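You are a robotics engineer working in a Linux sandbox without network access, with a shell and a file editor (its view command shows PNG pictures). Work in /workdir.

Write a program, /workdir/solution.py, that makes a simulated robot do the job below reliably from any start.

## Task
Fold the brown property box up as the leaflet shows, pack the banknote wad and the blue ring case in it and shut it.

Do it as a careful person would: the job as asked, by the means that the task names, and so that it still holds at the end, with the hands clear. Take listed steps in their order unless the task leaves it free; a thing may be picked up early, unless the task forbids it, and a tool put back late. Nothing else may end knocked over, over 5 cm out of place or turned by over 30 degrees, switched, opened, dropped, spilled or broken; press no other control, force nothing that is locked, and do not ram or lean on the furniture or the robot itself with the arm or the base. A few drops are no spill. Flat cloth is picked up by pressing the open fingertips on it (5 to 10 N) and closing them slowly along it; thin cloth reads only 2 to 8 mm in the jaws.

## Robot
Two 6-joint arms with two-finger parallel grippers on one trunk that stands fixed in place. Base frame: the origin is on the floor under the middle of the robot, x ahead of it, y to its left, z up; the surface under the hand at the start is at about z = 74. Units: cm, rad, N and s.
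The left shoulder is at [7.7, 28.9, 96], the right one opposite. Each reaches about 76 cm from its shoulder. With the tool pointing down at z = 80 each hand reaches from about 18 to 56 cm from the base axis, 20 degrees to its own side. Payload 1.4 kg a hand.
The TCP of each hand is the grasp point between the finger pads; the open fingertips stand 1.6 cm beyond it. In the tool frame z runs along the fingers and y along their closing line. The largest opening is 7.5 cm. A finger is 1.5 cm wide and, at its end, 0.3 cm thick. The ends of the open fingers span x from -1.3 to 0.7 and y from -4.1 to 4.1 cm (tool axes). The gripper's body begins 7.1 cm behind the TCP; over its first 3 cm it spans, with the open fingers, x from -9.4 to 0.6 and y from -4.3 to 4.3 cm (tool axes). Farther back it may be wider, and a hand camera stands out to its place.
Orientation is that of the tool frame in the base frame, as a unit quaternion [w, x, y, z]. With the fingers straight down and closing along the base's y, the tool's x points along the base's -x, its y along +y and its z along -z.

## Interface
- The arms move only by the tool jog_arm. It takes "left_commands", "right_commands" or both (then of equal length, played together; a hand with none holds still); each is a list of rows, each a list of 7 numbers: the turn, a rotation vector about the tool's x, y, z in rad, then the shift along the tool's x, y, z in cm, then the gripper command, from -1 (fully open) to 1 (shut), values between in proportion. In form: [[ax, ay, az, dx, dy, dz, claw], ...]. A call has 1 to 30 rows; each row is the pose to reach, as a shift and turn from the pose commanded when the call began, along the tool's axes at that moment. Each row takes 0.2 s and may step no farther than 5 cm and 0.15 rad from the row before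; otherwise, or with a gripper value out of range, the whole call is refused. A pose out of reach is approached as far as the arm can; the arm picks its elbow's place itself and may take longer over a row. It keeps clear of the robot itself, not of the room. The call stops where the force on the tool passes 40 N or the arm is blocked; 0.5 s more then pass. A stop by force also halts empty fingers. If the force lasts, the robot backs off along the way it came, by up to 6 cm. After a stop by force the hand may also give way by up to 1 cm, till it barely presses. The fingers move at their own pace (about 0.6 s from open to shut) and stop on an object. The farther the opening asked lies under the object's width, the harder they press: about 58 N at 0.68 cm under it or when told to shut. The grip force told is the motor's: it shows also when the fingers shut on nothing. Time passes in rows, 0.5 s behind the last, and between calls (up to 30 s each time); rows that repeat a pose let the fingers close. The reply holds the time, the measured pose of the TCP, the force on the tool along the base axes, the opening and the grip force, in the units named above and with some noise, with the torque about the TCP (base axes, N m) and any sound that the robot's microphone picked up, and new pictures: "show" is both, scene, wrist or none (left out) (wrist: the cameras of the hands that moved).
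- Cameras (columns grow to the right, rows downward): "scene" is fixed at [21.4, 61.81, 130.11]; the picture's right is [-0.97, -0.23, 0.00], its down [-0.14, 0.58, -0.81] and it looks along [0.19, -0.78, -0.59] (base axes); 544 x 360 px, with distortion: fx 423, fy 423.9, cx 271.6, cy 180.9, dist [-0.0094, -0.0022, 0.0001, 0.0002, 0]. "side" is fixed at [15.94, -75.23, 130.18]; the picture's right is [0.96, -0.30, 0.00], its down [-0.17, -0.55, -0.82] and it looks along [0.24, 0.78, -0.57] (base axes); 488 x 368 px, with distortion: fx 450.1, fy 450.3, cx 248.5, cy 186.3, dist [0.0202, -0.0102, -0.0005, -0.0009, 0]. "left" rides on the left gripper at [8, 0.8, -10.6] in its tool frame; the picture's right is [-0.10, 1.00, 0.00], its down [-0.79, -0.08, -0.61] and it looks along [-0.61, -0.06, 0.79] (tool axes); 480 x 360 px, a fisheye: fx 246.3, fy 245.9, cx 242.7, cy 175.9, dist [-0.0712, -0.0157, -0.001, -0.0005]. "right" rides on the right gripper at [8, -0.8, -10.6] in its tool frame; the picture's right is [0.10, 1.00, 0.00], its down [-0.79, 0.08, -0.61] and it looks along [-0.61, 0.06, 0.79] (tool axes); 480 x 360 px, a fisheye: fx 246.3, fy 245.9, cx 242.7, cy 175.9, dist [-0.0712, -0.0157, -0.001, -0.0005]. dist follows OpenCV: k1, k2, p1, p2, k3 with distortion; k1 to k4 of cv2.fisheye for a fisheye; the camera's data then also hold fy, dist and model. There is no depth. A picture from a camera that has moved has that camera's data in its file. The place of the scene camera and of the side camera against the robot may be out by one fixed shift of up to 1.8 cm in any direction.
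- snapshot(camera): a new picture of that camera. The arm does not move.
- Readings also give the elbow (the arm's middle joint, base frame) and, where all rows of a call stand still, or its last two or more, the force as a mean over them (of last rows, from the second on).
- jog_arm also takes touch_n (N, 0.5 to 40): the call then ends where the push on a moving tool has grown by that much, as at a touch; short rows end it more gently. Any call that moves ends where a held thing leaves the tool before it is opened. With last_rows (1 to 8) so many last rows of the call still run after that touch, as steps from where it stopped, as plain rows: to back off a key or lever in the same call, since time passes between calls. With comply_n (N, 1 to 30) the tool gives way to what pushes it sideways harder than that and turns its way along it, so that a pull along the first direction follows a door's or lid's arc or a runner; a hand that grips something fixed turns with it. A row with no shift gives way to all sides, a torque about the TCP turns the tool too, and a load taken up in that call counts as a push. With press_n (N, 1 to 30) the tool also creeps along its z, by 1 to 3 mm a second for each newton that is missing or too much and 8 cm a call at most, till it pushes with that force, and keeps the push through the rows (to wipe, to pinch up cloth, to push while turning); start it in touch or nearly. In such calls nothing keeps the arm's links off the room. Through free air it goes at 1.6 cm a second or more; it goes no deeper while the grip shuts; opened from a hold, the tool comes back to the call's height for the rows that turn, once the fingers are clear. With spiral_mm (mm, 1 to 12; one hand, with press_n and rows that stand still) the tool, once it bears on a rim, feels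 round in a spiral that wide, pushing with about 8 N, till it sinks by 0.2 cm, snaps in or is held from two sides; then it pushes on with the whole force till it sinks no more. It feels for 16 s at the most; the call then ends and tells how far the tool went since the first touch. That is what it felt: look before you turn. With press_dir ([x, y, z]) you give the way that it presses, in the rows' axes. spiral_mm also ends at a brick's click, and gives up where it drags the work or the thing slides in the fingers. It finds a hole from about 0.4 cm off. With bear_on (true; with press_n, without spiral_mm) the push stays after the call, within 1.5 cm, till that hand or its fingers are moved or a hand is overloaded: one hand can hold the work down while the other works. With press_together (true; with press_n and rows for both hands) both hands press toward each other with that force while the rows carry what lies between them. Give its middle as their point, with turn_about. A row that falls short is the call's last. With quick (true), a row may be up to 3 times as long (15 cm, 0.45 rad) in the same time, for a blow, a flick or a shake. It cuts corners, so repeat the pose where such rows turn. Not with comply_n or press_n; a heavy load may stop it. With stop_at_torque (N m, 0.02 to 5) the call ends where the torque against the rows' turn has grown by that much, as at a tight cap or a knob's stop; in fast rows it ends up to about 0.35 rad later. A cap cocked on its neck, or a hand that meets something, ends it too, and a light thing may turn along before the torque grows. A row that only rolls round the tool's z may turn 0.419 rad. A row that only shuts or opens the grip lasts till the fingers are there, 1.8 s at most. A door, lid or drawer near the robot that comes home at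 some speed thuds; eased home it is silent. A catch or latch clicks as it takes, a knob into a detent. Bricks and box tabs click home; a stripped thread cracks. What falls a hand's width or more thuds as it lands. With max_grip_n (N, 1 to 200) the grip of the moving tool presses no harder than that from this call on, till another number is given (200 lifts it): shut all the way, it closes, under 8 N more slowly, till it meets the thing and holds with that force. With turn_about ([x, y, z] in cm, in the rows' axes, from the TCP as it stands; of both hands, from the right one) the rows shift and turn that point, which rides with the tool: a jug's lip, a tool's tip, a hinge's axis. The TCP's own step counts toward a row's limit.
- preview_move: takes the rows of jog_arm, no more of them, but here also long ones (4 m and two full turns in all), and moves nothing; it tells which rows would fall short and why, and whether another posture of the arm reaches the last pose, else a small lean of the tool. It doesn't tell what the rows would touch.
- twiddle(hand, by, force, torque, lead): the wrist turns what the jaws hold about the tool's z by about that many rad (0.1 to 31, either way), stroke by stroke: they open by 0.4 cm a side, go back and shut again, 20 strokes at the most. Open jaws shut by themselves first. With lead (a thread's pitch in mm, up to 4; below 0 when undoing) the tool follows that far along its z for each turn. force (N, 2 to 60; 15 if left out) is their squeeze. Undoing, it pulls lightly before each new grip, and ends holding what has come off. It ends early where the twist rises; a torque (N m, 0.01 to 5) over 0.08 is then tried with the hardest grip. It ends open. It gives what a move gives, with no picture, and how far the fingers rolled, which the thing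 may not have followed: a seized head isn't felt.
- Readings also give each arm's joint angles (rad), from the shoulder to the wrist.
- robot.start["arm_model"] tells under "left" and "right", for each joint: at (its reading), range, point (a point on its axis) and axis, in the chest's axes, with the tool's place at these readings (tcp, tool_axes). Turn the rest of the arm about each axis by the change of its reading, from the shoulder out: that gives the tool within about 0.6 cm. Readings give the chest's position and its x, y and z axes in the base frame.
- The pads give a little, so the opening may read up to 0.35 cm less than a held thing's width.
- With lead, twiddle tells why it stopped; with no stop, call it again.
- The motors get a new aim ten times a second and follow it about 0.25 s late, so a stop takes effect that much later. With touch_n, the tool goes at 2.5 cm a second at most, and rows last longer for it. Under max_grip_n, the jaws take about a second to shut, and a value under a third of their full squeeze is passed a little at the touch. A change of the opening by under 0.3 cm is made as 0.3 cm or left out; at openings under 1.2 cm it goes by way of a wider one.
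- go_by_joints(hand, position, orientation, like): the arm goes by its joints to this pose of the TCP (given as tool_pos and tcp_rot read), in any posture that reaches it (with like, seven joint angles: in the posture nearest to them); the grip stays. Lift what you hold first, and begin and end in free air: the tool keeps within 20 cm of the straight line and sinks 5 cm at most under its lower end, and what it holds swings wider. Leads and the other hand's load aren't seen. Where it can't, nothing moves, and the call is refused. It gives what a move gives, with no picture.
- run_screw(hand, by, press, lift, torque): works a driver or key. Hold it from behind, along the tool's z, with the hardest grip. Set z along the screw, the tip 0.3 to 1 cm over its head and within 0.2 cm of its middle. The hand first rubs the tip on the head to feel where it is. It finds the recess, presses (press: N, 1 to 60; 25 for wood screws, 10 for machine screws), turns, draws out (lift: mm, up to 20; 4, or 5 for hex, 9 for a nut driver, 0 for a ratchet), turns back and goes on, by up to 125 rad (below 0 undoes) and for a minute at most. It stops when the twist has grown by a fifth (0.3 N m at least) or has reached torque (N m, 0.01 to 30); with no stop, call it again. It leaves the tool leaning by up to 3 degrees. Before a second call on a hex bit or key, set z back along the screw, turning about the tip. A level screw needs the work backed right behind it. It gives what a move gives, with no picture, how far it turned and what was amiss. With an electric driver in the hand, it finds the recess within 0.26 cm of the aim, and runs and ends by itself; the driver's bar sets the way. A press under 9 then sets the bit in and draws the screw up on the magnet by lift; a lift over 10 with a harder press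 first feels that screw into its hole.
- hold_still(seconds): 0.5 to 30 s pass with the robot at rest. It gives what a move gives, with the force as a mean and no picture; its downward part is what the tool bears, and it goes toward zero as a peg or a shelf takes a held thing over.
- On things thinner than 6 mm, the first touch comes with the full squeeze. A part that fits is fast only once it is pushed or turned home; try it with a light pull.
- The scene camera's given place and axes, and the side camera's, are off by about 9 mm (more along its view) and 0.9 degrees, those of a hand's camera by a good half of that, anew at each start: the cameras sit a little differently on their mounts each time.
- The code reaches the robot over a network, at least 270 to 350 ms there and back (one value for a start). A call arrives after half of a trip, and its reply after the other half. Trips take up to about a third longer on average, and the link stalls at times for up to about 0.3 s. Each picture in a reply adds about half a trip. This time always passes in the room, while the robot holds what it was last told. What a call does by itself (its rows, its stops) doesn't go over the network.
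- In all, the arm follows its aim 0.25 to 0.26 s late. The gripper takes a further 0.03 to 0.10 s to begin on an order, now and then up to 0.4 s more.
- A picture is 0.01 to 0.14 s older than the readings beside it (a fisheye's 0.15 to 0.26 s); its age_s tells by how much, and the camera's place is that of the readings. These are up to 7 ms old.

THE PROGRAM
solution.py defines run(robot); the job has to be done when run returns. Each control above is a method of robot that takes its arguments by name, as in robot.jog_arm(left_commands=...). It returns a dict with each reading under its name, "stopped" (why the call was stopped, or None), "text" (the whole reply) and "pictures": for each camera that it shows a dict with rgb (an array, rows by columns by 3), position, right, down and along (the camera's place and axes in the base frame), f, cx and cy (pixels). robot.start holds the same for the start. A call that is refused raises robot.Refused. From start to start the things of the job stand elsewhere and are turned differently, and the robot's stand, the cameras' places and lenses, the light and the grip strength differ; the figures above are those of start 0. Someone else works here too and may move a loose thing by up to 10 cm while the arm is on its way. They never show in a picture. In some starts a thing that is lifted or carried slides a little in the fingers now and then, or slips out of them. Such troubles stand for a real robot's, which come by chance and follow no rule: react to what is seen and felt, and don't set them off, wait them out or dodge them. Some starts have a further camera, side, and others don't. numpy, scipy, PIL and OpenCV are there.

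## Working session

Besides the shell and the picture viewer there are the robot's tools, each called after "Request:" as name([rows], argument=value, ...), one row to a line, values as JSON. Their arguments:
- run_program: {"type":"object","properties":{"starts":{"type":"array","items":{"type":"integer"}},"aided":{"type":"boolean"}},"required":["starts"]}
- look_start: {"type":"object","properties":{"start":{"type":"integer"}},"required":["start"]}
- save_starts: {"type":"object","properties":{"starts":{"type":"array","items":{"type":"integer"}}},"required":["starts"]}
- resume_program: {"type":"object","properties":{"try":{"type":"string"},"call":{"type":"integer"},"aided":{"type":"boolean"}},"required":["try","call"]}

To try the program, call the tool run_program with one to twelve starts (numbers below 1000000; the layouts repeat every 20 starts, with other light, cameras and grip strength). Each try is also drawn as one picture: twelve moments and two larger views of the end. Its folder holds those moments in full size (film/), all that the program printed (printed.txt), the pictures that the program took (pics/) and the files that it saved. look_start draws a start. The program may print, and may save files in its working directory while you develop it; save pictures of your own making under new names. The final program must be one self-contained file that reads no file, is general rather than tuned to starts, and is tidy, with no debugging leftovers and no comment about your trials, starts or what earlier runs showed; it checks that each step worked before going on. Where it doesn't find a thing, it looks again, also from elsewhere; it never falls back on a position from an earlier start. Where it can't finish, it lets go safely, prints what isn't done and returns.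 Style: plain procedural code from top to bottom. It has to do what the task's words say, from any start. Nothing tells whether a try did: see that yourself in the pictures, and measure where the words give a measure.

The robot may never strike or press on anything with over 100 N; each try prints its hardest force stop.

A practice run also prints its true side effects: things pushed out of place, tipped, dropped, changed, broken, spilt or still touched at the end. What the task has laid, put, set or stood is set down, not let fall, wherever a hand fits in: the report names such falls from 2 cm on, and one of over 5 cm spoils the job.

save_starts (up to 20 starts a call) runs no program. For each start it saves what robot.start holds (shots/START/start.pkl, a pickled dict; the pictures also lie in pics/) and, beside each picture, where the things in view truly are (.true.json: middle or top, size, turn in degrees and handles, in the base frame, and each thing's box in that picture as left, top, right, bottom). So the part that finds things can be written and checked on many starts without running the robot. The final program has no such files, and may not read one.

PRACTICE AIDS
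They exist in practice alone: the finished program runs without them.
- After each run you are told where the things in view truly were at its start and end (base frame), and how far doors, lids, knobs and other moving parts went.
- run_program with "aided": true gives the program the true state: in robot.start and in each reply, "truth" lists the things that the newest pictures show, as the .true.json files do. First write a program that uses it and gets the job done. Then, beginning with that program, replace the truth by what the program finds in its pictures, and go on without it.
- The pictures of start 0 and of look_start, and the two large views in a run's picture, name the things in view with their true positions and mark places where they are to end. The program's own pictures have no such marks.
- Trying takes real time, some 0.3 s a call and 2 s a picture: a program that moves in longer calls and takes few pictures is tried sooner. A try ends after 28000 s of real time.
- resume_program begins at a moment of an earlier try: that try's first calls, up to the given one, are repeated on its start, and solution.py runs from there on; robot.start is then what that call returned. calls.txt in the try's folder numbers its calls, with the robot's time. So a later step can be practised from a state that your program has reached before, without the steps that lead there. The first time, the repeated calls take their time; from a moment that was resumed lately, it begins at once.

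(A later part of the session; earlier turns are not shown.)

```bash
cd /workdir && cat src/d_steps.py src/y_exp.py src/z_dbg.py
```

```text
# ---------------------------------------------------------------- hand poses

def grip(h, camera, lean, pitch=0.0, yaw=0.0):
    """Fingers down with the camera 'in' (over the box), 'out' or 'near' (toward the robot); then the hand
    leans out to its own side, is pitched toward the robot and yawed toward it, all in degrees."""
    s = SIDE[h]
    R = aim(-EZ, {'in': -s * EY, 'out': s * EY, 'near': -EX}[camera])
    leaning, pitching = turn(EX, -s * lean), turn(EY, -pitch)
    return turn(EZ, s * yaw) @ (leaning @ pitching if camera == 'near' else pitching @ leaning) @ R


def spot(h, u, v, z):
    """A point of the box frame, with v counted toward the hand's own side."""
    return np.array([u, SIDE[h] * v, z], float)


def wanted(h):
    """The hand's last waypoint in the box frame: point, orientation, opening."""
    p, R, gap, _ = S['want'][h]
    return apply(inv(S['box']), p), S['box'][:3, :3].T @ R, gap


def anchor(h):
    """Goes on from where the fingertips have really got to."""
    S['want'][h] = (apply(S['box'], tip(h)),) + S['want'][h][1:]
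    return tip(h)


def pin(h, u, v, gap, force=20, lean=35, pitch=0, above=7):
    """Holds the card down on the table with both fingertips."""
    R, p = grip(h, 'out', lean, pitch), spot(h, u, v, CARD)
    travel(h, at(p + above * EZ, R, gap))
    go({h: landing(p, R, gap, force)}, step=2)


def rise(*hands, height=7):
    ways = {}
    for h in hands:
        p, R, gap = wanted(h)
        ways[h] = [at(p, R, gap), at(p + 0.5 * EZ, R, gap), at(p + height * EZ, R, gap)]
    go(ways, step=2, rest=0)


# ---------------------------------------------------------------- laying the blank out

# Fingertip point, way of the fingers and side of the camera, for the left hand.
STUDY = np.array([[(2, 8, 15), (0.1, -0.1, -1), (-0.3, 1, 0)],
                  [(6, 0, 11), (0.45, -0.1, -1), (-1, 0, 0)],
                  [(3, 2, 7), (0.1, -0.8, -1), (-1, 0, 0)],
                  [(6, 10, 7), (0.3, -1, -0.9), (-0.3, -1, 0)],
                  [(-6, 3, 7), (-0.25, -0.3, -1), (0, 1, 0)],
                  [(8, 4, 7), (0.5, -0.4, -1), (0.3, 1, 0)],
                  [(0, 15, 7), (0.0, 0.2, -1), (-1, 0, 0)]])


def drag_blank(goal):
    """Brings the blank to where both hands can work on it."""
    for _ in range(3):
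        off = place_of(inv(goal) @ S['box'])
        if np.hypot(*off[:2]) < 1.2 and abs(off[2]) < 3:
            return
        points = {h: spot(h, 1, 11, CARD) for h in HANDS}
        turns = {h: S['box'][:3, :3].T @ grip(h, 'out', 25, yaw=40) for h in HANDS}
        swing({h: [at(points[h] + 7 * EZ, turns[h])] for h in HANDS}, rest=0)
        go({h: landing(points[h], turns[h], 0, 5) for h in HANDS}, step=2)
        slide(goal, 5)
        S['places'].append(place_of(goal))
        rise(*HANDS)
        swing({h: [at(spot(h, 2, 12, 14), grip(h, 'out', 10, yaw=20), OPEN)] for h in HANDS}, rest=2)
        if not any([add_view(view, rough=True) for view in look(*HANDS)]):
            raise Failed('the flat box was lost from view')
        calibrate()
    raise Failed('the flat box could not be slid into reach')


# ---------------------------------------------------------------- folding

def catch_edge(h, R, edge, inward, force):
    """Sets the shut fingertips on the table beside an edge of the card and pushes against that edge."""
    outside = edge - 1.1 * inward
    travel(h, at(outside + 2.5 * EZ, R))
    go({h: landing(outside, R, 0, 3)})
    p = anchor(h)
    go({h: [at(p, R, 0, -EZ), at(p + 0.8 * inward, R, 0, 2 * inward - EZ)]}, step=0.3)
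    for push in (4, force):
        go({h: [at(anchor(h), R, 0, push * inward - 2 * EZ)]})
    return anchor(h)


def raise_back(h):
    s, o = SIDE[h], OTHER[h]
    see_box()
    travel(h, home(h))
    pin(o, 14.5, 5, 6, 16, lean=40, pitch=10)
    see_box()
    pry(h, grip(h, 'near', -3, 20), spot(h, 15.7, 12, 0), spot(h, 15.7, WING, 0), 8, 30)
    rise(o, height=3)
    see_box('scene', 'side', h, o)
    pin(o, -1, 3, OPEN, 16, lean=40, above=3)
    R = grip(h, 'near', 65, 22)
    travel(h, at(spot(h, 16, 14, 1.5), R))
    go({h: [at(spot(h, 16, 13, 0.4), R), at(spot(h, 16, 9.2, 0.4), R)]})
    rep('under', h)
    for a in (10, 20, 40, 60, 80, 90):
        go({h: [at(spot(h, DEEP, 9.2, 0) + turn(-EY, a) @ [11.1, 0, 0.5], R)]}); rep(f'p {a} {felt(h)}')
    see_box('scene', 'side')
    go({h: [at(spot(h, DEEP, 9.2, 0) + turn(-EY, a) @ [11.1, 0, 0.5], R) for a in (75, 55, 30)]})
    see_box('scene', 'side', h, o)
    rise(o, height=3)
    pin(o, 0, 16.5, 7, 18, lean=45, above=3)
    for a, r in ((30, 8), (65, 8), (90, 7), (120, 5.5), (145, 4.5), (160, 4.2), (170, 4.2)):
        R = grip(h, 'near', 62, np.interp(a, [35, 90], [20, 0]))
        go({h: [at(spot(h, DEEP + r * np.cos(np.radians(a)), 6.5, r * np.sin(np.radians(a))), R)]}); rep(f'p {a} {felt(h)}')
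    p = spot(h, 0.8, 6.5, 0.55)
    go({h: [at(p, R, 0, -5 * EZ)]}); rep('press', h)
    look('scene', 'side')
    for a, r in ((160, 4.2), (120, 4.2), (90, 4.2), (50, 4.2)):
        go({h: [at(spot(h, DEEP + r * np.cos(np.radians(a)), 6.5, r * np.sin(np.radians(a))), R)]}); rep(f'p {a} {felt(h)}')
    go({h: [at(spot(h, 8, 16, 4), R)]}, step=2)
    see_box('scene', 'side', h, o)
    rise(o)


def lowest(R):
    """How far the shut fingertips reach under the point between them."""
    return max(-0.6 * R[2, 0], 0.5 * R[2, 0]) + 0.27 * abs(R[2, 1])


def landing(p, R, gap, force):
    """Waypoints that set the fingertips down on the point p, and only then press."""
    p = p + (lowest(R) - 0.2) * EZ
    return [at(p + EZ, R, gap), at(p + 0.4 * EZ, R, gap), at(p, R, gap), at(p, R, gap), at(p, R, gap, -force * EZ)]


def slide(goal, force):
    """Slides the box to its goal under the fingertips of both hands, which press on it."""
    start, end = place_of(S['box']), place_of(goal)
    held = {h: anchor(h) for h in HANDS}
    pulls = {h: force * (0.5 * unit(apply(goal, p) - apply(S['box'], p)) - EZ) for h, p in held.items()}
    places = [on_table(*(start + s * (end - start))) for s in (0, 0.25, 0.5, 0.75, 1)]
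    go({h: [(apply(B, held[h]), S['want'][h][1], 0.0, pulls[h]) for B in places] for h in HANDS})
    S['box'] = goal
    for _ in range(4):
        lags = {h: goal[:3, :3] @ (held[h] - tip(h)) * [1, 1, 0] for h in HANDS}
        rep(f'lags {lags}')
        if max(np.linalg.norm(lag) for lag in lags.values()) < 0.25:
            break
        go({h: [(S['want'][h][0] + lags[h],) + S['want'][h][1:]] for h in HANDS})
    go({h: [at(tip(h), wanted(h)[1], 0, -force * EZ)] for h in HANDS}, rest=0)


def pry(h, R, edge, crease, force, angle):
    """Lifts an edge off the table by pushing it toward its crease while carrying it round that crease."""
    inward, radius = unit(crease - edge), np.linalg.norm(crease - edge)
    axis = np.cross(EZ, inward)
    for _ in range(7):
        p = catch_edge(h, R, edge, inward, force)
        trace = [p - edge]
        reached, effort = 0.0, 0.1 * force
        for _ in range(16):
            Q = turn(axis, reached + 7)
            go({h: [at(p + radius * (inward - Q @ inward), R, 0, Q @ (force * inward + effort * EZ))]}, step=0.25)
            out, up = radius - (tip(h) - p) @ inward, tip(h)[2] - p[2]
            before, reached = reached, np.degrees(np.arctan2(up, out))
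            holding = np.hypot(out, up) > radius - 0.8 and felt(h) @ Q @ inward > force / 2
            Q = turn(axis, reached); trace.append(f'{reached:.0f}:{felt(h) @ Q @ EZ:.1f}/{felt(h) @ Q @ inward:.1f}')
            if not holding or reached > angle:
                break
            effort += np.clip(0.025 * force * (7 - reached + before), -0.8, 1.2)
        note('pry', *trace)
        go({h: [at(tip(h), R), at(edge - 2 * inward + 2.5 * EZ, R)]})
        if holding and reached > angle:
            return
    raise Failed('a flap could not be lifted off the table')


def forward():
    S['fold']['back'] = 87
    survey()
    drag_box(on_table(38, 0, 0))


STAGES = [('find', find_blank), ('study0', lambda: study_blank(STUDY[:3])), ('drag', lambda: drag_blank(on_table(33, 0, 0))), ('study', lambda: study_blank(STUDY)), ('back', lambda: raise_back('left')), ('front', forward), ('front2', lambda: raise_front('left')), ('ears', fold_ears), ('sides', None)]
import sys, pickle, io, builtins, base64, zlib, traceback, time
np.set_printoptions(precision=2, suppress=True, linewidth=220)
OUT = io.StringIO()
LOG = []
SHORT = {'front wall': 'front', 'back wall': 'back', 'lid': 'lid', 'tuck flap': 'tuck'}
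for _s in HANDS:
    for _n, _k in (('outer wall', 'outer'), ('wall top', 'top'), ('inner wall', 'inner'), ('front ear', 'front ear'), ('back ear', 'back ear'), ('lid wing', 'wing')):
        SHORT[_s + ' ' + _n] = _s + ' ' + _k
TRUTH = {}
CALL0 = [0]
SHOWN = {}


def print(*a, **k):
    builtins.print(*a, **k, file=OUT)


def note(*a):
    print(f'[{CALL0[0] + len(LOG)}]', *[round(float(x), 2) if isinstance(x, (float, np.floating)) else x for x in a])


def true_fold():
    return {SHORT[n[19:]]: t['now'] for n, t in TRUTH.items() if 'moves' in t}


def abbr(k):
    return ''.join(w[0] for w in k.split()).upper() if ' ' in k else k


def rep(tag='', *hands):
    b = TRUTH.get('brown property box')
    s = tag
    if b:
        where = f" box {b['centre']} y{b['yaw'] + 90:.0f} t{b['tilt']} "
        s += (where if where != SHOWN.get('box') else ' ') + ' '.join(f'{abbr(k)}={v:.3g}' for k, v in sorted(true_fold().items()) if abs(v - SHOWN.get(k, 0)) > 0.8)
        SHOWN.update({k: v for k, v in true_fold().items() if abs(v - SHOWN.get(k, 0)) > 0.8}, box=where)
    for h in hands:
        s += f" | {h[0]} tip {tip(h)} err {tip(h) - apply(inv(S['box']), S['want'][h][0])} gap {gap_of(h)}"
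    note(s)


class Spy:
    def __init__(self, robot):
        self.robot, self.start, self.Refused = robot, robot.start, robot.Refused

    def __getattr__(self, name):
        def call(**k):
            r = getattr(self.robot, name)(**k)
            if r.get('truth'):
                TRUTH.clear()
                TRUTH.update({t['name']: t for t in r['truth']})
            e = dict({a: b for a, b in r.items() if a != 'pictures'}, call=name, pics=list(r.get('pictures') or {}))
            if e['pics']:
                e['S'] = pickle.dumps({a: ({x: y for x, y in b.items() if x not in ('pictures', 'truth')} if a == 'now' else b) for a, b in S.items() if a not in ('robot', 'bright', 'views', 'heard')})
            LOG.append(e)
            if name != 'snapshot':
                extra = [l for l in r['text'].split('\n') if not l.startswith(('t:', 'left_', 'right_', 'chest', 'stops so far', 'left joints', 'right joints'))]
                if extra: note('>>', extra)
            return r
        return call


def checkpoint(name):
    st = {a: b for a, b in S.items() if a not in ('robot', 'heard')}
    st['now'] = {a: b for a, b in S['now'].items() if a != 'pictures'}
    if name not in ('find', 'park', 'drag'): st['bright'] = {}
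    st['heard'] = ''
    pickle.dump((CALL0[0] + len(LOG), st), open(f'ck_{name}.pkl', 'wb'))
    note('== before', name)


def run(robot):
    spy = Spy(robot)
    TRUTH.update({t['name']: t for t in robot.start.get('truth') or []})
    t0 = time.process_time()
    try:
        if RESUME:
            CALL0[0], st = pickle.loads(zlib.decompress(base64.b64decode(RESUME)))
            S.update(st, robot=spy)
        else:
            begin(spy)
        names = [n for n, _ in STAGES]
        for name, stage in STAGES[names.index(FIRST) if FIRST else 0:]:
            checkpoint(name)
            if name == LAST: break
            stage()
            rep('after ' + name)
    except Exception:
        print(' < '.join(f'{f.name}:{f.lineno}' for f in traceback.extract_tb(sys.exc_info()[2])[:0:-1]), repr(sys.exc_info()[1]))
    finally:
        note('cpu', time.process_time() - t0)
        pickle.dump(LOG, open('log.pkl', 'wb'))
        open('out.txt', 'w').write(OUT.getvalue())


def true_box():
    b = TRUTH['brown property box']
    a = b['yaw'] + 90
    A, B = [np.zeros(2)], [b['centre'][:2]]
    for n, p in (('left outer wall', (0, WIDE)), ('right outer wall', (0, -WIDE)), ('front wall', (-DEEP, 0)), ('back wall', (DEEP, 0))):
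        if 'brown property box ' + n in TRUTH:
            A.append(p); B.append(TRUTH['brown property box ' + n]['pivot'][:2])
    A, B = np.array(A) @ [1, 1j], np.array(B) @ [1, 1j]
    if len(A) > 2: a = np.clip(np.degrees(np.angle(np.vdot(A - A.mean(), B - B.mean()))), a - .5, a + .5)
    c = B.mean() - np.exp(1j * np.radians(a)) * A.mean()
    return np.array([c.real, c.imag, a])


def see_box(*cameras):
    look(*[c for c in cameras if c in S['slip']])
    S.setdefault('gauge', place_of(S['box']) - true_box())
    S['box'] = on_table(*(true_box() + S['gauge']))
    S['fold'].update(true_fold())
    rep('see')
```

```bash
cd /workdir && cat src/c_see.py; cat build.py dry.py dry_stubs.py last.sh ed.py
```

```text
# ---------------------------------------------------------------- the box

CARD = 0.15
DEEP, WIDE, HIGH = 4.86, 8.58, 5.0  # half depth, half width and height of the box
EAR, WING = 8.35, 7.8  # v of the creases of the ears and the lid's wings
LID = 9.47


def both_halves(half):
    return half + [(u, -v) for u, v in half[::-1] if v]


def list_panels():
    """name: (parent, point on the crease, its axis, outline), all on the flat blank."""
    panels = {
        'floor': (None, (0, 0), EX, both_halves([(-DEEP, WIDE), (DEEP, WIDE)])),
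        'front': ('floor', (-DEEP, 0), EY, both_halves([(-8.8, 0), (-9.1, 0.7), (-9.86, 1), (-9.86, EAR), (-DEEP, EAR)])),
        'back': ('floor', (DEEP, 0), -EY, both_halves([(DEEP, EAR), (9.86, EAR)])),
        'lid': ('back', (9.86, 0), -EY, both_halves([(9.86, WING), (19.33, WING)])),
        'tuck': ('lid', (19.33, 0), -EY, both_halves([(19.33, 7.35), (22.2, 7.35), (22.9, 7.15), (23.6, 6.5), (23.85, 5.7)]))}
    ear = [(5.1, EAR), (5.1, 12.4), (5.5, 12.8), (8.1, 12.8), (9.65, 10.2), (9.65, EAR)]
    wing = [(10.1, WING), (10.2, 8.5), (10.9, 9.75), (12.4, 11.05), (14.1, 12.0), (17.38, 12.0), (18.93, WING)]
    for h in HANDS:
        s = SIDE[h]
        for name, parent, v, outline in [
                ('outer', 'floor', WIDE, [(-4.9, WIDE), (-4.9, 13.58), (4.9, 13.58), (4.9, WIDE)]),
                ('top', h + ' outer', 13.58, [(-4.62, 13.58), (-4.62, 14.05), (4.62, 14.05), (4.62, 13.58)]),
                ('inner', h + ' top', 14.05, [(-4.62, 14.05), (-4.33, 18.85), (4.33, 18.85), (4.62, 14.05)]),
                ('front ear', 'front', EAR, [(-u, v) for u, v in ear[::-1]]),
                ('back ear', 'back', EAR, ear),
                ('wing', 'lid', WING, wing)]:
            panels[f'{h} {name}'] = (parent, (0, s * v), s * EX, [(a, s * b) for a, b in outline[::int(s)]])
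    return {name: (parent, np.r_[point, CARD / 2], axis, np.c_[outline, np.full(len(outline), CARD / 2)])
            for name, (parent, point, axis, outline) in panels.items()}


PANELS = list_panels()


def panel_poses(fold):
    poses = {None: np.eye(4)}
    for name, (parent, point, axis, _) in PANELS.items():
        poses[name] = poses[parent] @ hinge(point, axis, np.radians(fold[name]))
    return poses


def rim(outline, spacing=0.4):
    """Points along a closed outline that runs clockwise, and the way it runs there."""
    points, ways = [], []
    for a, b in zip(outline, np.roll(outline, -1, 0)):
        length = np.linalg.norm(b - a)
        if length > 1:
            for s in np.linspace(0.3, length - 0.3, int(length / spacing)):
                points.append(a + s * (b - a) / length)
                ways.append((b - a) / length)
    return np.array(points).reshape(-1, 3), np.array(ways).reshape(-1, 3)


def blank_rim():
    """The rim of the flat blank, where bare table lies beside it."""
    outlines = [panel[3] for panel in PANELS.values()]
    points, ways = (np.vstack(part) for part in zip(*map(rim, outlines)))
    free = [all(cv2.pointPolygonTest(o[:, :2].astype(np.float32), (u, v), False) < 0 for o in outlines)
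            for u, v, _ in points + 0.5 * np.cross(EZ, ways)]
    return points[free] + CARD / 2 * EZ, ways[free]


BLANK_RIM = blank_rim()


# ---------------------------------------------------------------- pictures

def given_pose(picture):
    axes = np.array([picture['right'], picture['down'], picture['along']]).T
    return frame(Rotation.from_matrix(axes).as_matrix(), picture['position'])


def camera_pose(view, error=None, slip=None):
    name = view['name']
    slip = nudge((slip or S['slip'])[name])
    if name not in HANDS:
        return view['given'] @ slip
    return true_pose(name, view['joints'][name], error) @ S['mount'][name] @ slip


def project(view, T, P):
    """Pixels of the points P in a camera at T; far off the picture for points it cannot see."""
    x, y, z = np.moveaxis((np.asarray(P, float) - T[:3, 3]) @ T[:3, :3], -1, 0)
    k = view['dist']
    r = np.hypot(x, y) + 1e-12
    angle = np.arctan2(r, z)
    if view['fisheye']:
        t2 = np.minimum(angle, 1.25) ** 2
        d = angle * (1 + t2 * (k[0] + t2 * (k[1] + t2 * (k[2] + t2 * k[3]))))
    else:
        d = np.tan(np.minimum(angle, 1.4))
        r2 = np.minimum(d * d, 1.0)
        d = d * (1 + r2 * (k[0] + r2 * (k[1] + r2 * k[4])))
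    return np.stack([d * x / r, d * y / r], -1) * view['focal'] + view['centre']


def sample(image, pixels, order=1):
    return map_coordinates(image, [pixels[..., 1], pixels[..., 0]], order=order)


def make_view(name, picture):
    """A picture with its lens, the robot's posture, and its hue where it shows card or wood."""
    rgb = cv2.GaussianBlur(np.asarray(picture['rgb'], np.float32), (0, 0), 0.7)
    red, green, blue = np.moveaxis(rgb, -1, 0)
    warm = (red - blue > 25) & (red - blue > 0.2 * red)
    return dict(name=name, given=given_pose(picture), fisheye=picture.get('model') == 'fisheye',
                dist=np.r_[picture.get('dist', []), np.zeros(5)], centre=np.array([picture['cx'], picture['cy']]),
                focal=np.array([picture['f'], picture.get('fy', picture['f'])]),
                joints={h: joints(h) for h in HANDS}, gaps={h: gap_of(h) for h in HANDS}, rgb=rgb,
                hue=(green - blue) / (np.abs(red - blue) + 3), warm=cv2.erode(warm.astype(np.uint8), np.ones((3, 3))))


def look(*names):
    return [make_view(name, S['robot'].snapshot(camera=name)['pictures'][name]) for name in names]


def fixed_cameras():
    return [name for name in S['slip'] if name not in HANDS]


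def unhidden(view):
    """1 where neither hand nor arm can be in the picture."""
    T = camera_pose(view)
    mask = np.ones(view['hue'].shape, np.uint8)
    for h in HANDS:
        pose, points = true_pose(h, view['joints'][h]), apply(stand(h, S['error'][h]), chain(h, view['joints'][h])[2])
        pieces = [apply(pose, piece) for piece in hand_pieces(h, view['gaps'][h])]
        if h == view['name']:
            pieces = pieces[:-2]
        else:
            ball = corners(*[(-3.2, 3.2)] * 3)
            pieces += [np.vstack([a + ball, b + ball]) for a, b in zip(points[1:4], points[2:5])]
            pieces.append(apply(pose, corners((-1, 8), (-1, 1), (-15, -12))))
        for piece in pieces:
            pixels = project(view, T, piece)
            if ((piece - T[:3, 3]) @ T[:3, 2]).min() > 0.5:
                cv2.fillConvexPoly(mask, cv2.convexHull(pixels.round().astype(np.int32)), 0)
    return cv2.erode(mask, np.ones((7, 7)))


def plan_view(view, image, origin, size, pitch, z=TABLE):
    """The image laid on a level plane; rows run along y, columns along x."""
    x, y = np.meshgrid(origin[0] + pitch * np.arange(size[0]), origin[1] + pitch * np.arange(size[1]))
    pixels = project(view, camera_pose(view), np.stack([x, y, np.full(x.shape, z)], -1))
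    return cv2.remap(image.astype(np.float32), pixels.astype(np.float32), None, cv2.INTER_LINEAR)


# ---------------------------------------------------------------- the flat blank, which also calibrates the arms

AREA = ((0.0, -70.0), (200, 280), 0.5)  # origin, size and pitch of the map on which things are sought


def card_map(view):
    """On the table's plane: up to 1 where the picture shows card, down to -1 where it shows wood."""
    valid = plan_view(view, view['warm'] * unhidden(view), *AREA) > 0.99
    hue = plan_view(view, view['hue'], *AREA)
    valid &= hue > 0.25
    if valid.sum() < 500:
        return np.zeros_like(hue)
    return (np.clip((hue - np.percentile(hue[valid], 45) - 0.07) / 0.05, -1, 1) * valid).astype(np.float32)


def match_blank(card, angles, near=None):
    """The place (x, y, degrees) at which the blank's shape fits the map best, and how well (up to 1)."""
    (x0, y0), _, pitch = AREA
    best = (-np.inf, None)
    for angle in angles:
        shape = np.zeros((121, 121), np.uint8)
        for panel in PANELS.values():
            cv2.fillPoly(shape, [((panel[3] @ turn(EZ, angle).T)[:, :2] / pitch + 60).round().astype(np.int32)], 1)
        ring = cv2.dilate(shape, cv2.getStructuringElement(cv2.MORPH_ELLIPSE, (15, 15))) - shape
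        score = cv2.filter2D(card, -1, (shape / shape.sum() - ring / ring.sum()) / 2, borderType=cv2.BORDER_CONSTANT)
        y, x = np.indices(score.shape) * pitch + np.array([y0, x0])[:, None, None]
        if near is not None:
            score[np.hypot(x - near[0], y - near[1]) > 7] = -np.inf
        k = np.unravel_index(score.argmax(), score.shape)
        if score[k] > best[0]:
            best = (score[k], np.array([x[k], y[k], angle]))
    return best


def rim_edges(view, T, usable, span):
    """For the rim's points: the nearby step from card to wood, the normal in the picture, whether one is found."""
    points, ways = BLANK_RIM
    pixels = project(view, T, points)
    along = unit(project(view, T, points + 0.01 * ways) - pixels)
    normals = np.c_[along[:, 1], -along[:, 0]]
    steps = np.arange(-span - 2, span + 2.1, 0.5)
    lines = pixels[:, None] + steps[None, :, None] * normals[:, None]
    hue = sample(view['hue'], lines)
    drop = (hue[:, :-4] - hue[:, 4:]) * sample(usable, lines, 0)[:, 2:-2]
    i, k = np.arange(len(points)), drop[:, 1:-1].argmax(1) + 1
    before, peak, after = drop[i, k - 1], drop[i, k], drop[i, k + 1]
    found = (peak > 0.03) & (before > 0) & (after > 0) & (hue[i, k + 4] > 0.25)
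    shift = steps[k + 2] + 0.25 * np.clip((after - before) / (2 * peak - before - after + 1e-9), -1, 1)
    return pixels + shift[:, None] * normals, normals, found


def fit_blank(view, T, spans):
    """The camera's pose in the blank's frame, with its weights, or None where the rim is not seen well."""
    usable = cv2.erode(view['warm'], np.ones((3, 3))) * unhidden(view)
    for span in spans:
        edges, normals, found = rim_edges(view, T, usable, span)
        if found.sum() < 60:
            return None

        def misfit(x):
            off = ((project(view, T @ nudge(x), BLANK_RIM[0][found]) - edges[found]) * normals[found]).sum(1)
            return np.r_[off, 0.1 * x]
        fit = least_squares(misfit, np.zeros(6), loss='cauchy', f_scale=span / 5, max_nfev=20)
        T = T @ nudge(fit.x)
    close = np.abs(fit.fun[:-6]) < 1.0
    if close.sum() < 60 or close.mean() < 0.7:
        return None
    spread = 1.5 * np.linalg.inv(fit.jac.T @ fit.jac) + np.diag([0.1] * 3 + [0.05] * 3) ** 2
    return T, np.linalg.cholesky(np.linalg.inv(spread)).T


def note_fingertips(view):
    """Finds the open fingertips, dark against the brightest background that the hand's camera has had."""
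    h = view['name']
    bright = S['bright'][h] = np.maximum(S['bright'].get(h, 0), view['rgb'][..., 0])
    S['tips'][h] = []
    for s in (1, -1):
        point = np.array([0.6, s * 3.9, 1.52])
        x, y = project(view, S['mount'][h], point).round().astype(int)
        patch = cv2.resize(bright[y - 28:y + 28, x - 28:x + 28], None, fx=4, fy=4, interpolation=cv2.INTER_LINEAR)
        dark, light = np.percentile(patch, [2, 70])
        count, labels = cv2.connectedComponents((patch < (dark + light) / 2).astype(np.uint8))
        rows, columns = np.nonzero(labels == np.bincount(labels[-1], minlength=2)[1:].argmax() + 1)
        if count > 1 and dark < 0.65 * light and rows.min() > 8 and np.ptp(columns[rows < rows.min() + 20]) < 48:
            apex = np.array([columns[rows < rows.min() + 6].mean(), rows.min()])
            S['tips'][h].append((point, (apex + 0.5) / 4 - 0.5 + [x - 28, y - 28]))


def calibrate():
    """Fits the arms' errors, the cameras' mounts and the blank's places to all the views of the flat blank."""
    names = list(S['slip'])
    lens = {view['name']: view for view in S['views']}
    spread = np.concatenate([[0.5, 0.6, 0.7, 2.5, 2.5, 2.5, 0.5, 0.5, 0.3, 1, 1, 0.5]] * 2
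                            + [[0.35] * 6 if name in HANDS else [0.7] * 3 + [1.2] * 3 for name in names])

    def unpack(x):
        errors, slips, places = np.split(x, [24, len(spread)])
        return dict(zip(HANDS, errors.reshape(2, 12))), dict(zip(names, slips.reshape(-1, 6))), list(places.reshape(-1, 3))

    def misfit(x):
        error, slip, places = unpack(x)
        parts = [0.7 * x[:len(spread)] / spread]
        for view in S['views']:
            D = inv(on_table(*places[view['place']]) @ view['fit']) @ camera_pose(view, error, slip)
            parts.append(view['weights'] @ np.r_[np.degrees(cv2.Rodrigues(D[:3, :3])[0][:, 0]), D[:3, 3]])
        for h in sorted(set(S['tips']) & set(lens)):
            parts += [(project(lens[h], S['mount'][h] @ nudge(slip[h]), point) - pixel) / 0.7 for point, pixel in S['tips'][h]]
        return np.concatenate(parts)
    x = np.concatenate([S['error'][h] for h in HANDS] + [S['slip'][name] for name in names] + S['places'])
    fit = least_squares(misfit, x, loss='soft_l1', f_scale=2, max_nfev=20, ftol=1e-3)
    postures = {h: posture(h, S['want'][h], joints(h))[0] for h in HANDS}
    S['error'], S['slip'], S['places'] = unpack(fit.x)
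    S['box'] = on_table(*S['places'][-1])
    for h in HANDS:
        S['want'][h] = waypoint(true_pose(h, postures[h]), S['want'][h][2])
    note('calibrate', len(S['views']), np.sqrt(np.mean(fit.fun ** 2)), S['places'][-1], 'tips', fit.fun[-8:] * .7, '\n', S['error']['left'], S['slip']['left'], '\n', S['error']['right'], S['slip']['right'])


def add_view(view, rough=False):
    """Fits the flat blank in a view and keeps the result for calibrate()."""
    place = S['places'][-1]
    scale = 1.0 if view['name'] in HANDS else 0.5
    if view['name'] in HANDS and view['gaps'][view['name']] > OPEN - 0.1:
        note_fingertips(view)
    if rough:
        place = match_blank(card_map(view), place[2] + np.arange(-9, 10, 3), place)[1]
    fit = fit_blank(view, inv(on_table(*place)) @ camera_pose(view), np.maximum(3, scale * np.array([24, 16, 10, 6, 4, 3])))
    if fit:
        kept = {key: value for key, value in view.items() if key not in ('rgb', 'hue', 'warm')}
        S['views'].append(dict(kept, fit=fit[0], weights=fit[1], place=len(S['places']) - 1))
    return bool(fit)


def find_blank():
    """Looks over the table from several places until the blank is found. Gives the views."""
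    views = [make_view(name, picture) for name, picture in S['now']['pictures'].items()]
    for x, y, lean in [(30, 20, 0.1), (36, 26, 0.3), (26, 14, 0.0)]:
        swing({h: [at([x, SIDE[h] * y, TABLE + 21], aim([lean, -0.1 * SIDE[h], -1], [-0.7, SIDE[h], 0]), OPEN, base=np.eye(4))]
               for h in HANDS}, rest=2)
        views += look(*S['slip'])
        cards = np.array([card_map(view) for view in views])
        score, place = match_blank(cards.sum(0) / np.maximum((cards != 0).sum(0), 1).astype(np.float32), range(-180, 180, 5))
        note('blank', score, place)
        S['places'], S['views'] = [place], []
        if score > 0.3 and sum([add_view(view, rough=True) for view in views]) >= 2:
            calibrate()
            return views
    raise Failed('the flat box was not found')


def study_blank(poses):
    """Views the flat blank from several poses of each hand and calibrates on them."""
    for h in HANDS:
        mirror = np.array([1, SIDE[h], 1])
        base = frame(p=S['box'][:3, 3])
        swing({OTHER[h]: [home(OTHER[h])]})
        for p, z, x in poses:
            point = at(p * mirror, aim(z * mirror, x * mirror), OPEN, base=base)
            if reaches(h, point):
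                swing({h: [point]}, rest=2)
                seen = add_view(look(h)[0])
                note('study', h, p, seen)
    calibrate()


def obstacles():
    """Points on the box as it stands."""
    poses = panel_poses(S['fold'])
    return np.vstack([apply(S['box'] @ poses[name], np.vstack([outline, rim(outline, 1.5)[0], outline.mean(0)]))
                      for name, (_, _, _, outline) in PANELS.items()])


#!/usr/bin/env python3
# build.py [first] [last] [rundir]  : dev build; resumes from checkpoint 'first' of rundir, stops before 'last'
import sys,glob,base64,zlib,pickle
a=sys.argv[1:]+['-']*3;first,last,run=[None if x=='-' else x for x in a[:3]]
src=''.join(open(f).read() for f in sorted(glob.glob('/workdir/src/*.py')))
res=None
if first:
    f=sorted(glob.glob(f'/workdir/runs/{run or ""}*/ck_{first}.pkl'))[-1];b=open(f,'rb').read();res=base64.b64encode(zlib.compress(b)).decode()
    print('resume',f.split('/')[-2],'call',pickle.loads(b)[0])
open('/workdir/solution.py','w').write(src+f'\nFIRST, LAST, RESUME = {first!r}, {last!r}, {res!r}\n')
compile(src,'s','exec')
#!/usr/bin/env python3
# kinematic dry run of the built solution.py (resumed builds only); optional x y yaw of the box
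import sys,collections
G={'__name__':'sol'};exec(compile(open('/workdir/solution.py').read(),'solution.py','exec'),G);np=G['np'];S=G['S']
import builtins
worst={}
def play(paths,**k):
    plans={h:G['commands'](h,p) for h,p in paths.items()}
    q={h:G['joints'](h) for h in G['HANDS']}
    f=sys._getframe(1);tr=[]
    while f.f_code.co_name!='run':
        if f.f_code.co_name not in('go','swing','<lambda>'): tr.append(f'{f.f_code.co_name}:{f.f_lineno}')
        f=f.f_back
    things=G['obstacles']()
    for row in zip(*paths.values()):
        for h,pt in zip(paths,row):
            q[h],room=G['posture'](h,pt,q[h])
            c=np.r_[room*10,G['clearances'](h,q[h],pt[2],things[np.linalg.norm(things-pt[0],axis=1)>5],q[G['OTHER'][h]])]
            key=(h[0],'<'.join(tr[:2]));worst[key]=np.minimum(worst.get(key,c),c)
    for h in paths:
        S['want'][h]=paths[h][-1];S['cmd'][h]=plans[h][-1][0];S['way'][h]=np.zeros(6);S['torque'][h]=np.zeros(6)
        j=np.zeros(7);j[G['LIVE']]=q[h];S['now'][h+'_joint angles']=j;S['now'][h+'_finger_gap']=paths[h][-1][2]
G['play']=play;G['look']=lambda *a:[];G['note']=G['rep']=lambda *a:None
G['true_fold']=lambda:collections.defaultdict(lambda:90.)
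def ck(name):
    if len(sys.argv)>3 and not worst: S['box']=G['on_table'](*map(float,sys.argv[1:4]))
G['checkpoint']=ck
exec(open('/workdir/dry_stubs.py').read(),G)
class R: start={};Refused=KeyError
import os;os.chdir('/tmp');G['run'](R)
for k,c in worst.items():
    if c[0]<1 or c[1]<1.2 or c[2]<2 or c[3]<-0.7 or c[4]<0.5: builtins.print(k,'room*10,arm,slab,table,box',c)
builtins.print(G['OUT'].getvalue()[-700:],'dry done')

def see_box(*a,**k): pass

def pry(h, R, edge, crease, force, angle):
    inward = unit(crease - edge); catch_edge(h, R, edge, inward, force); go({h: [at(edge + inward + 3.5 * EZ, R), at(edge - 2 * inward + 2.5 * EZ, R)]})
#!/bin/bash
D=$(ls -d /workdir/runs/* | tail -1); ln -sfn $D /workdir/L; echo $D; grep -v '^$' $D/out.txt | cut -c1-${1:-220}
def sub(f,*pairs):
    f='/workdir/src/'+f if '/' not in f else f
    s=open(f).read()
    for a,b in zip(pairs[::2],pairs[1::2]):
        assert a in s,(f,a)
        s=s.replace(a,b)
    open(f,'w').write(s)
def func(f,text):
    """replace (or append) top-level functions"""
    import re
    f='/workdir/src/'+f if '/' not in f else f
    s=open(f).read()
    for blk in re.split(r'\n(?=def )','\n'+text.strip())[1:]:
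        name=re.match(r'def (\w+)',blk)[1]
        m=re.search(r'^def '+name+r'\(.*?(?=^[^\s)]|\Z)',s,re.S|re.M)
        s=s[:m.start()]+blk.rstrip()+'\n\n\n'+s[m.end():] if m else s.rstrip()+'\n\n\n'+blk.rstrip()+'\n\n\n'
    open(f,'w').write(s)
```

```bash
cd /workdir; cat dev.py; cat mont.py; ls runs | tail -8; ls v | tail -30
```

```text
# offline helpers: from dev import *
import glob as _g, pickle, json, sys
exec(''.join(open(f).read() for f in sorted(_g.glob('/workdir/src/[a-y]*.py'))))
np.set_printoptions(precision=2, suppress=True, linewidth=220)
def note(*a): print(*a)
def rep(*a): pass
class _R: pass
def boot(s=0):
    r=_R(); r.start=pickle.load(open(f'/workdir/shots/{s}/start.pkl','rb')); begin(r); return r
def margins(h,pt,opt=None):
    """joint room and clearances (arm, slab, table, things)"""
    q,room=posture(h,pt); o=posture(OTHER[h],opt or home(OTHER[h]))[0]
    return np.r_[room,clearances(h,q,pt[2],obstacles(),o)]
def draw(pts,fold,name=None,sc=9):
    """three orthographic views in the box frame"""
    Bi=inv(S['box']);po=panel_poses({**{k:0 for k in PANELS},**fold});ims=[]
    for a,b in ((-EY,EZ),(EX,EZ),(-EY,EX)):
        im=np.full((36*sc,52*sc,3),255,np.uint8);oy=32*sc if b is EZ else 19*sc
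        px=lambda P:np.c_[26*sc+sc*P@a,oy-sc*P@b].round().astype(np.int32)
        for k,p in PANELS.items(): cv2.polylines(im,[px(apply(po[k],p[3]))],True,(0,110,170),1,cv2.LINE_AA)
        for h,pt in pts.items():
            col=(200,0,0) if h=='left' else (0,130,0)
            for pc in hand_pieces(h,pt[2]): cv2.polylines(im,[cv2.convexHull(px(apply(Bi@tcp(pt),pc)))],True,col,1,cv2.LINE_AA)
            for x in np.c_[balls(h,posture(h,pt)[0])][9:13]: cv2.circle(im,tuple(map(int,px(apply(Bi,x[None,:3]))[0])),int(x[3]*sc),col,1,cv2.LINE_AA)
        if a is EX: cv2.polylines(im,[cv2.convexHull(px(apply(Bi,corners((0,16.7),(0,),(79.8,86.1)))))],True,(0,0,0),1)
        ims.append(im)
    o=np.hstack(ims)
    if name: cv2.imwrite(name,o)
    return o
def load_run(run):
    """the pictures of a dev run as (view, state, truth, file)"""
    L=pickle.load(open(run+'/log.pkl','rb'));fs=sorted(f for f in _g.glob(run+'/pics/*.png') if '/000_' not in f);out=[]
    es=[(e,n) for e in L for n in sorted(e['pics'])]
    for (e,n),f in zip(es,fs[len(fs)-len(es):]):
        assert f.endswith(n+'.png'),(f,n)
        st=pickle.loads(e['S']);S.update(st);c=json.load(open(f[:-3]+'json'));c['rgb']=cv2.imread(f)[...,::-1]
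        out.append((make_view(n,c),st,{t['name']:t for t in e.get('truth') or []},f))
    return out
def true_place(T):
    b=T['brown property box'];c=np.array(b['centre'][:2]);a=b['yaw']+90
    l,r=T.get('brown property box left outer wall'),T.get('brown property box right outer wall')
    if l and r: d=np.array(l['pivot'])-r['pivot'];a=np.clip(np.degrees(np.arctan2(-d[0],d[1])),a-.5,a+.5)
    return np.r_[c,a]
import sys,cv2,numpy as np
# usage: mont.py out cols scale files...
out,cols,sc=sys.argv[1],int(sys.argv[2]),float(sys.argv[3])
ims=[]
for f in sys.argv[4:]:
    crop=None
    if ':' in f:
        f,c=f.split(':');crop=list(map(int,c.split(',')))
    im=cv2.imread(f)
    if crop: im=im[crop[1]:crop[3],crop[0]:crop[2]]
    im=cv2.resize(im,None,fx=sc,fy=sc,interpolation=cv2.INTER_CUBIC if sc>1 else cv2.INTER_AREA)
    cv2.putText(im,f.split('/')[-1][:-4],(3,14),0,0.5,(0,255,255),1)
    ims.append(im)
H=max(i.shape[0] for i in ims);W=max(i.shape[1] for i in ims)
rows=(len(ims)+cols-1)//cols
M=np.zeros((rows*H,cols*W,3),np.uint8)
for k,i in enumerate(ims): M[k//cols*H:k//cols*H+i.shape[0],k%cols*W:k%cols*W+i.shape[1]]=i
cv2.imwrite(out,M)
023_start13
024_start13
025_start13
026_start13
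027_start13
028_start13
029_start13
030_start13
a.png
all_scene.png
all_side.png
fit.pkl
fit2.pkl
leaf.png
ortho.png
s0_left.png
s0_right.png
s0_scene.png
s0_side.png
```

View /workdir/start0/pics/000_scene.png

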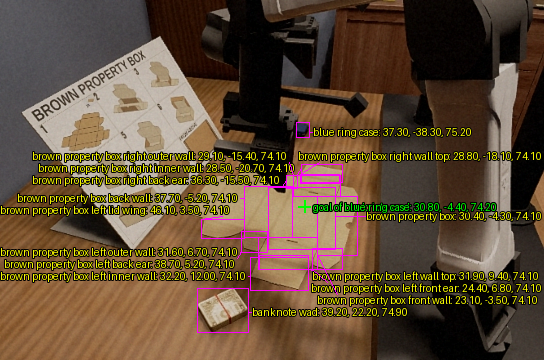

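View /workdir/v/leaf.png

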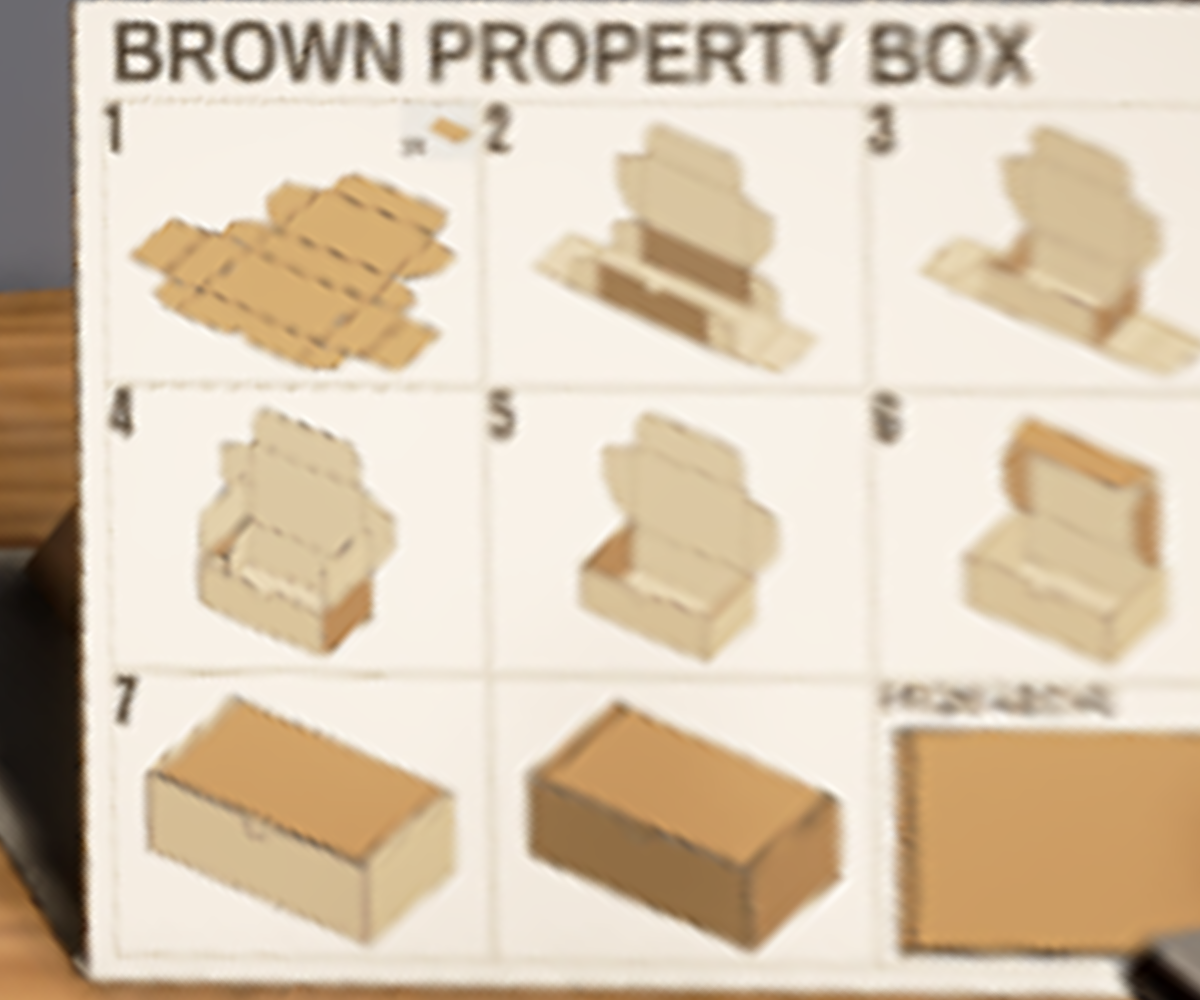

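```bash
cd /workdir && ls runs/030_start13 runs/030_start13/pics | head -60; cat runs/030_start13/out.txt | cut -c1-200
```

```text
runs/030_start13:
calls.txt
ck_back.pkl
ck_front.pkl
film
film.png
log.pkl
out.txt
pics
printed.txt
solution.py

runs/030_start13/pics:
081_right.json
081_right.png
101_scene.json
101_scene.png
102_side.json
102_side.png
103_left.json
103_left.png
104_right.json
104_right.png
117_scene.json
117_scene.png
118_side.json
118_side.png
120_scene.json
120_scene.png
121_side.json
121_side.png
122_left.json
122_left.png
123_right.json
123_right.png
137_scene.json
137_scene.png
138_side.json
138_side.png
144_scene.json
144_scene.png
145_side.json
145_side.png
146_left.json
146_left.png
147_right.json
147_right.png
[60] == before back
[60] see box [33.1, 0.8, 74.1] y-3 t0 
[63] see box [33.2, 0.8, 74.1] y-3 t0 
[74] pry [-0.13  0.06  0.13] 3:0.7/8.3 12:1.4/8.2 15:1.6/7.9 19:2.5/7.9 24:2.6/8.2 34:2.6/8.6
[80] see box [33.3, 1.0, 74.1] y-4 t0 LW=12
[84] under LW=28.9 | l tip [16.22  9.61  0.28] err [ 0.22  0.41 -0.12] gap 0.0
[85] p 10 [ 0.57 -0.84  1.07] back=6.1 LW=34.5 lid=1.5
[86] p 20 [-0.07  0.    1.35] back=12.4 LW=39.9 lid=4.7
[87] p 40 [ 0.15 -0.44  1.94] back=32.1 LW=40.9 lid=6.8
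[88] p 60 [-0.54 -0.66  1.6 ] back=52.9 LW=38.9
[89] p 80 [-0.96 -1.29  0.51] back=72.8 LW=37.2
[90] p 90 [-1.34 -1.14  0.14] back=82.8
[92] see 
[97] see back=40 LW=20.9 lid=1.1
[101] p 30 [-0.14 -0.63 -0.37] box [33.3, 1.0, 75.0] y-4 t5 back=41 LW=24.9 RFE=2.8 RO=3.3 RT=1.1
[102] p 65 [-0.95  0.35  0.45] box [33.3, 0.9, 76.1] y-4 t9 back=53.7 LW=20.7 lid=0.2 RFE=1.4 RI=3.5 RT=3.4
[103] p 90 [-2.23 -0.11 -0.31] box [33.3, 1.0, 75.5] y-4 t7 back=88.1 LW=19.9 RBE=-1.4 RI=2.2 RO=2.3 RT=2.4
[104] p 120 [-1.9  -0.27 -0.17] box [33.3, 1.0, 74.2] y-4 t1 back=121 RI=0.3 RO=0.7 RT=-0.3
[105] p 145 [-0.42 -1.49 -1.61] box [33.3, 1.0, 74.1] y-4 t0 back=140 LBE=-2.2 RBE=-2.7
[106] p 160 [ 0.31 -2.3  -3.99] back=144 LBE=-6.6 RBE=-6.6
[107] p 170 [ 0.28 -2.75 -5.38] back=146 LBE=-10.6 RBE=-10.6
[108] press back=150 LBE=-18.3 RBE=-18.3 | l tip [1.18 6.15 2.41] err [ 0.38 -0.35  1.86] gap 0.0
[111] p 160 [ 0.35 -0.83 -3.93] back=149 LBE=-23.6 lid=1.3 RBE=-23.5
[112] p 120 [ 0.51 -0.01 -1.65] back=126 LBE=-9.1 RBE=-9.1
[113] p 90 [ 0.16  0.1  -1.79] back=98.7
[114] p 50 [-0.68  0.25 -1.77] back=86.8
[119] see 
[120] after back box [33.3, 1.1, 74.1] y-4 t0 
[120] == before front
[120] cpu 1.88
```

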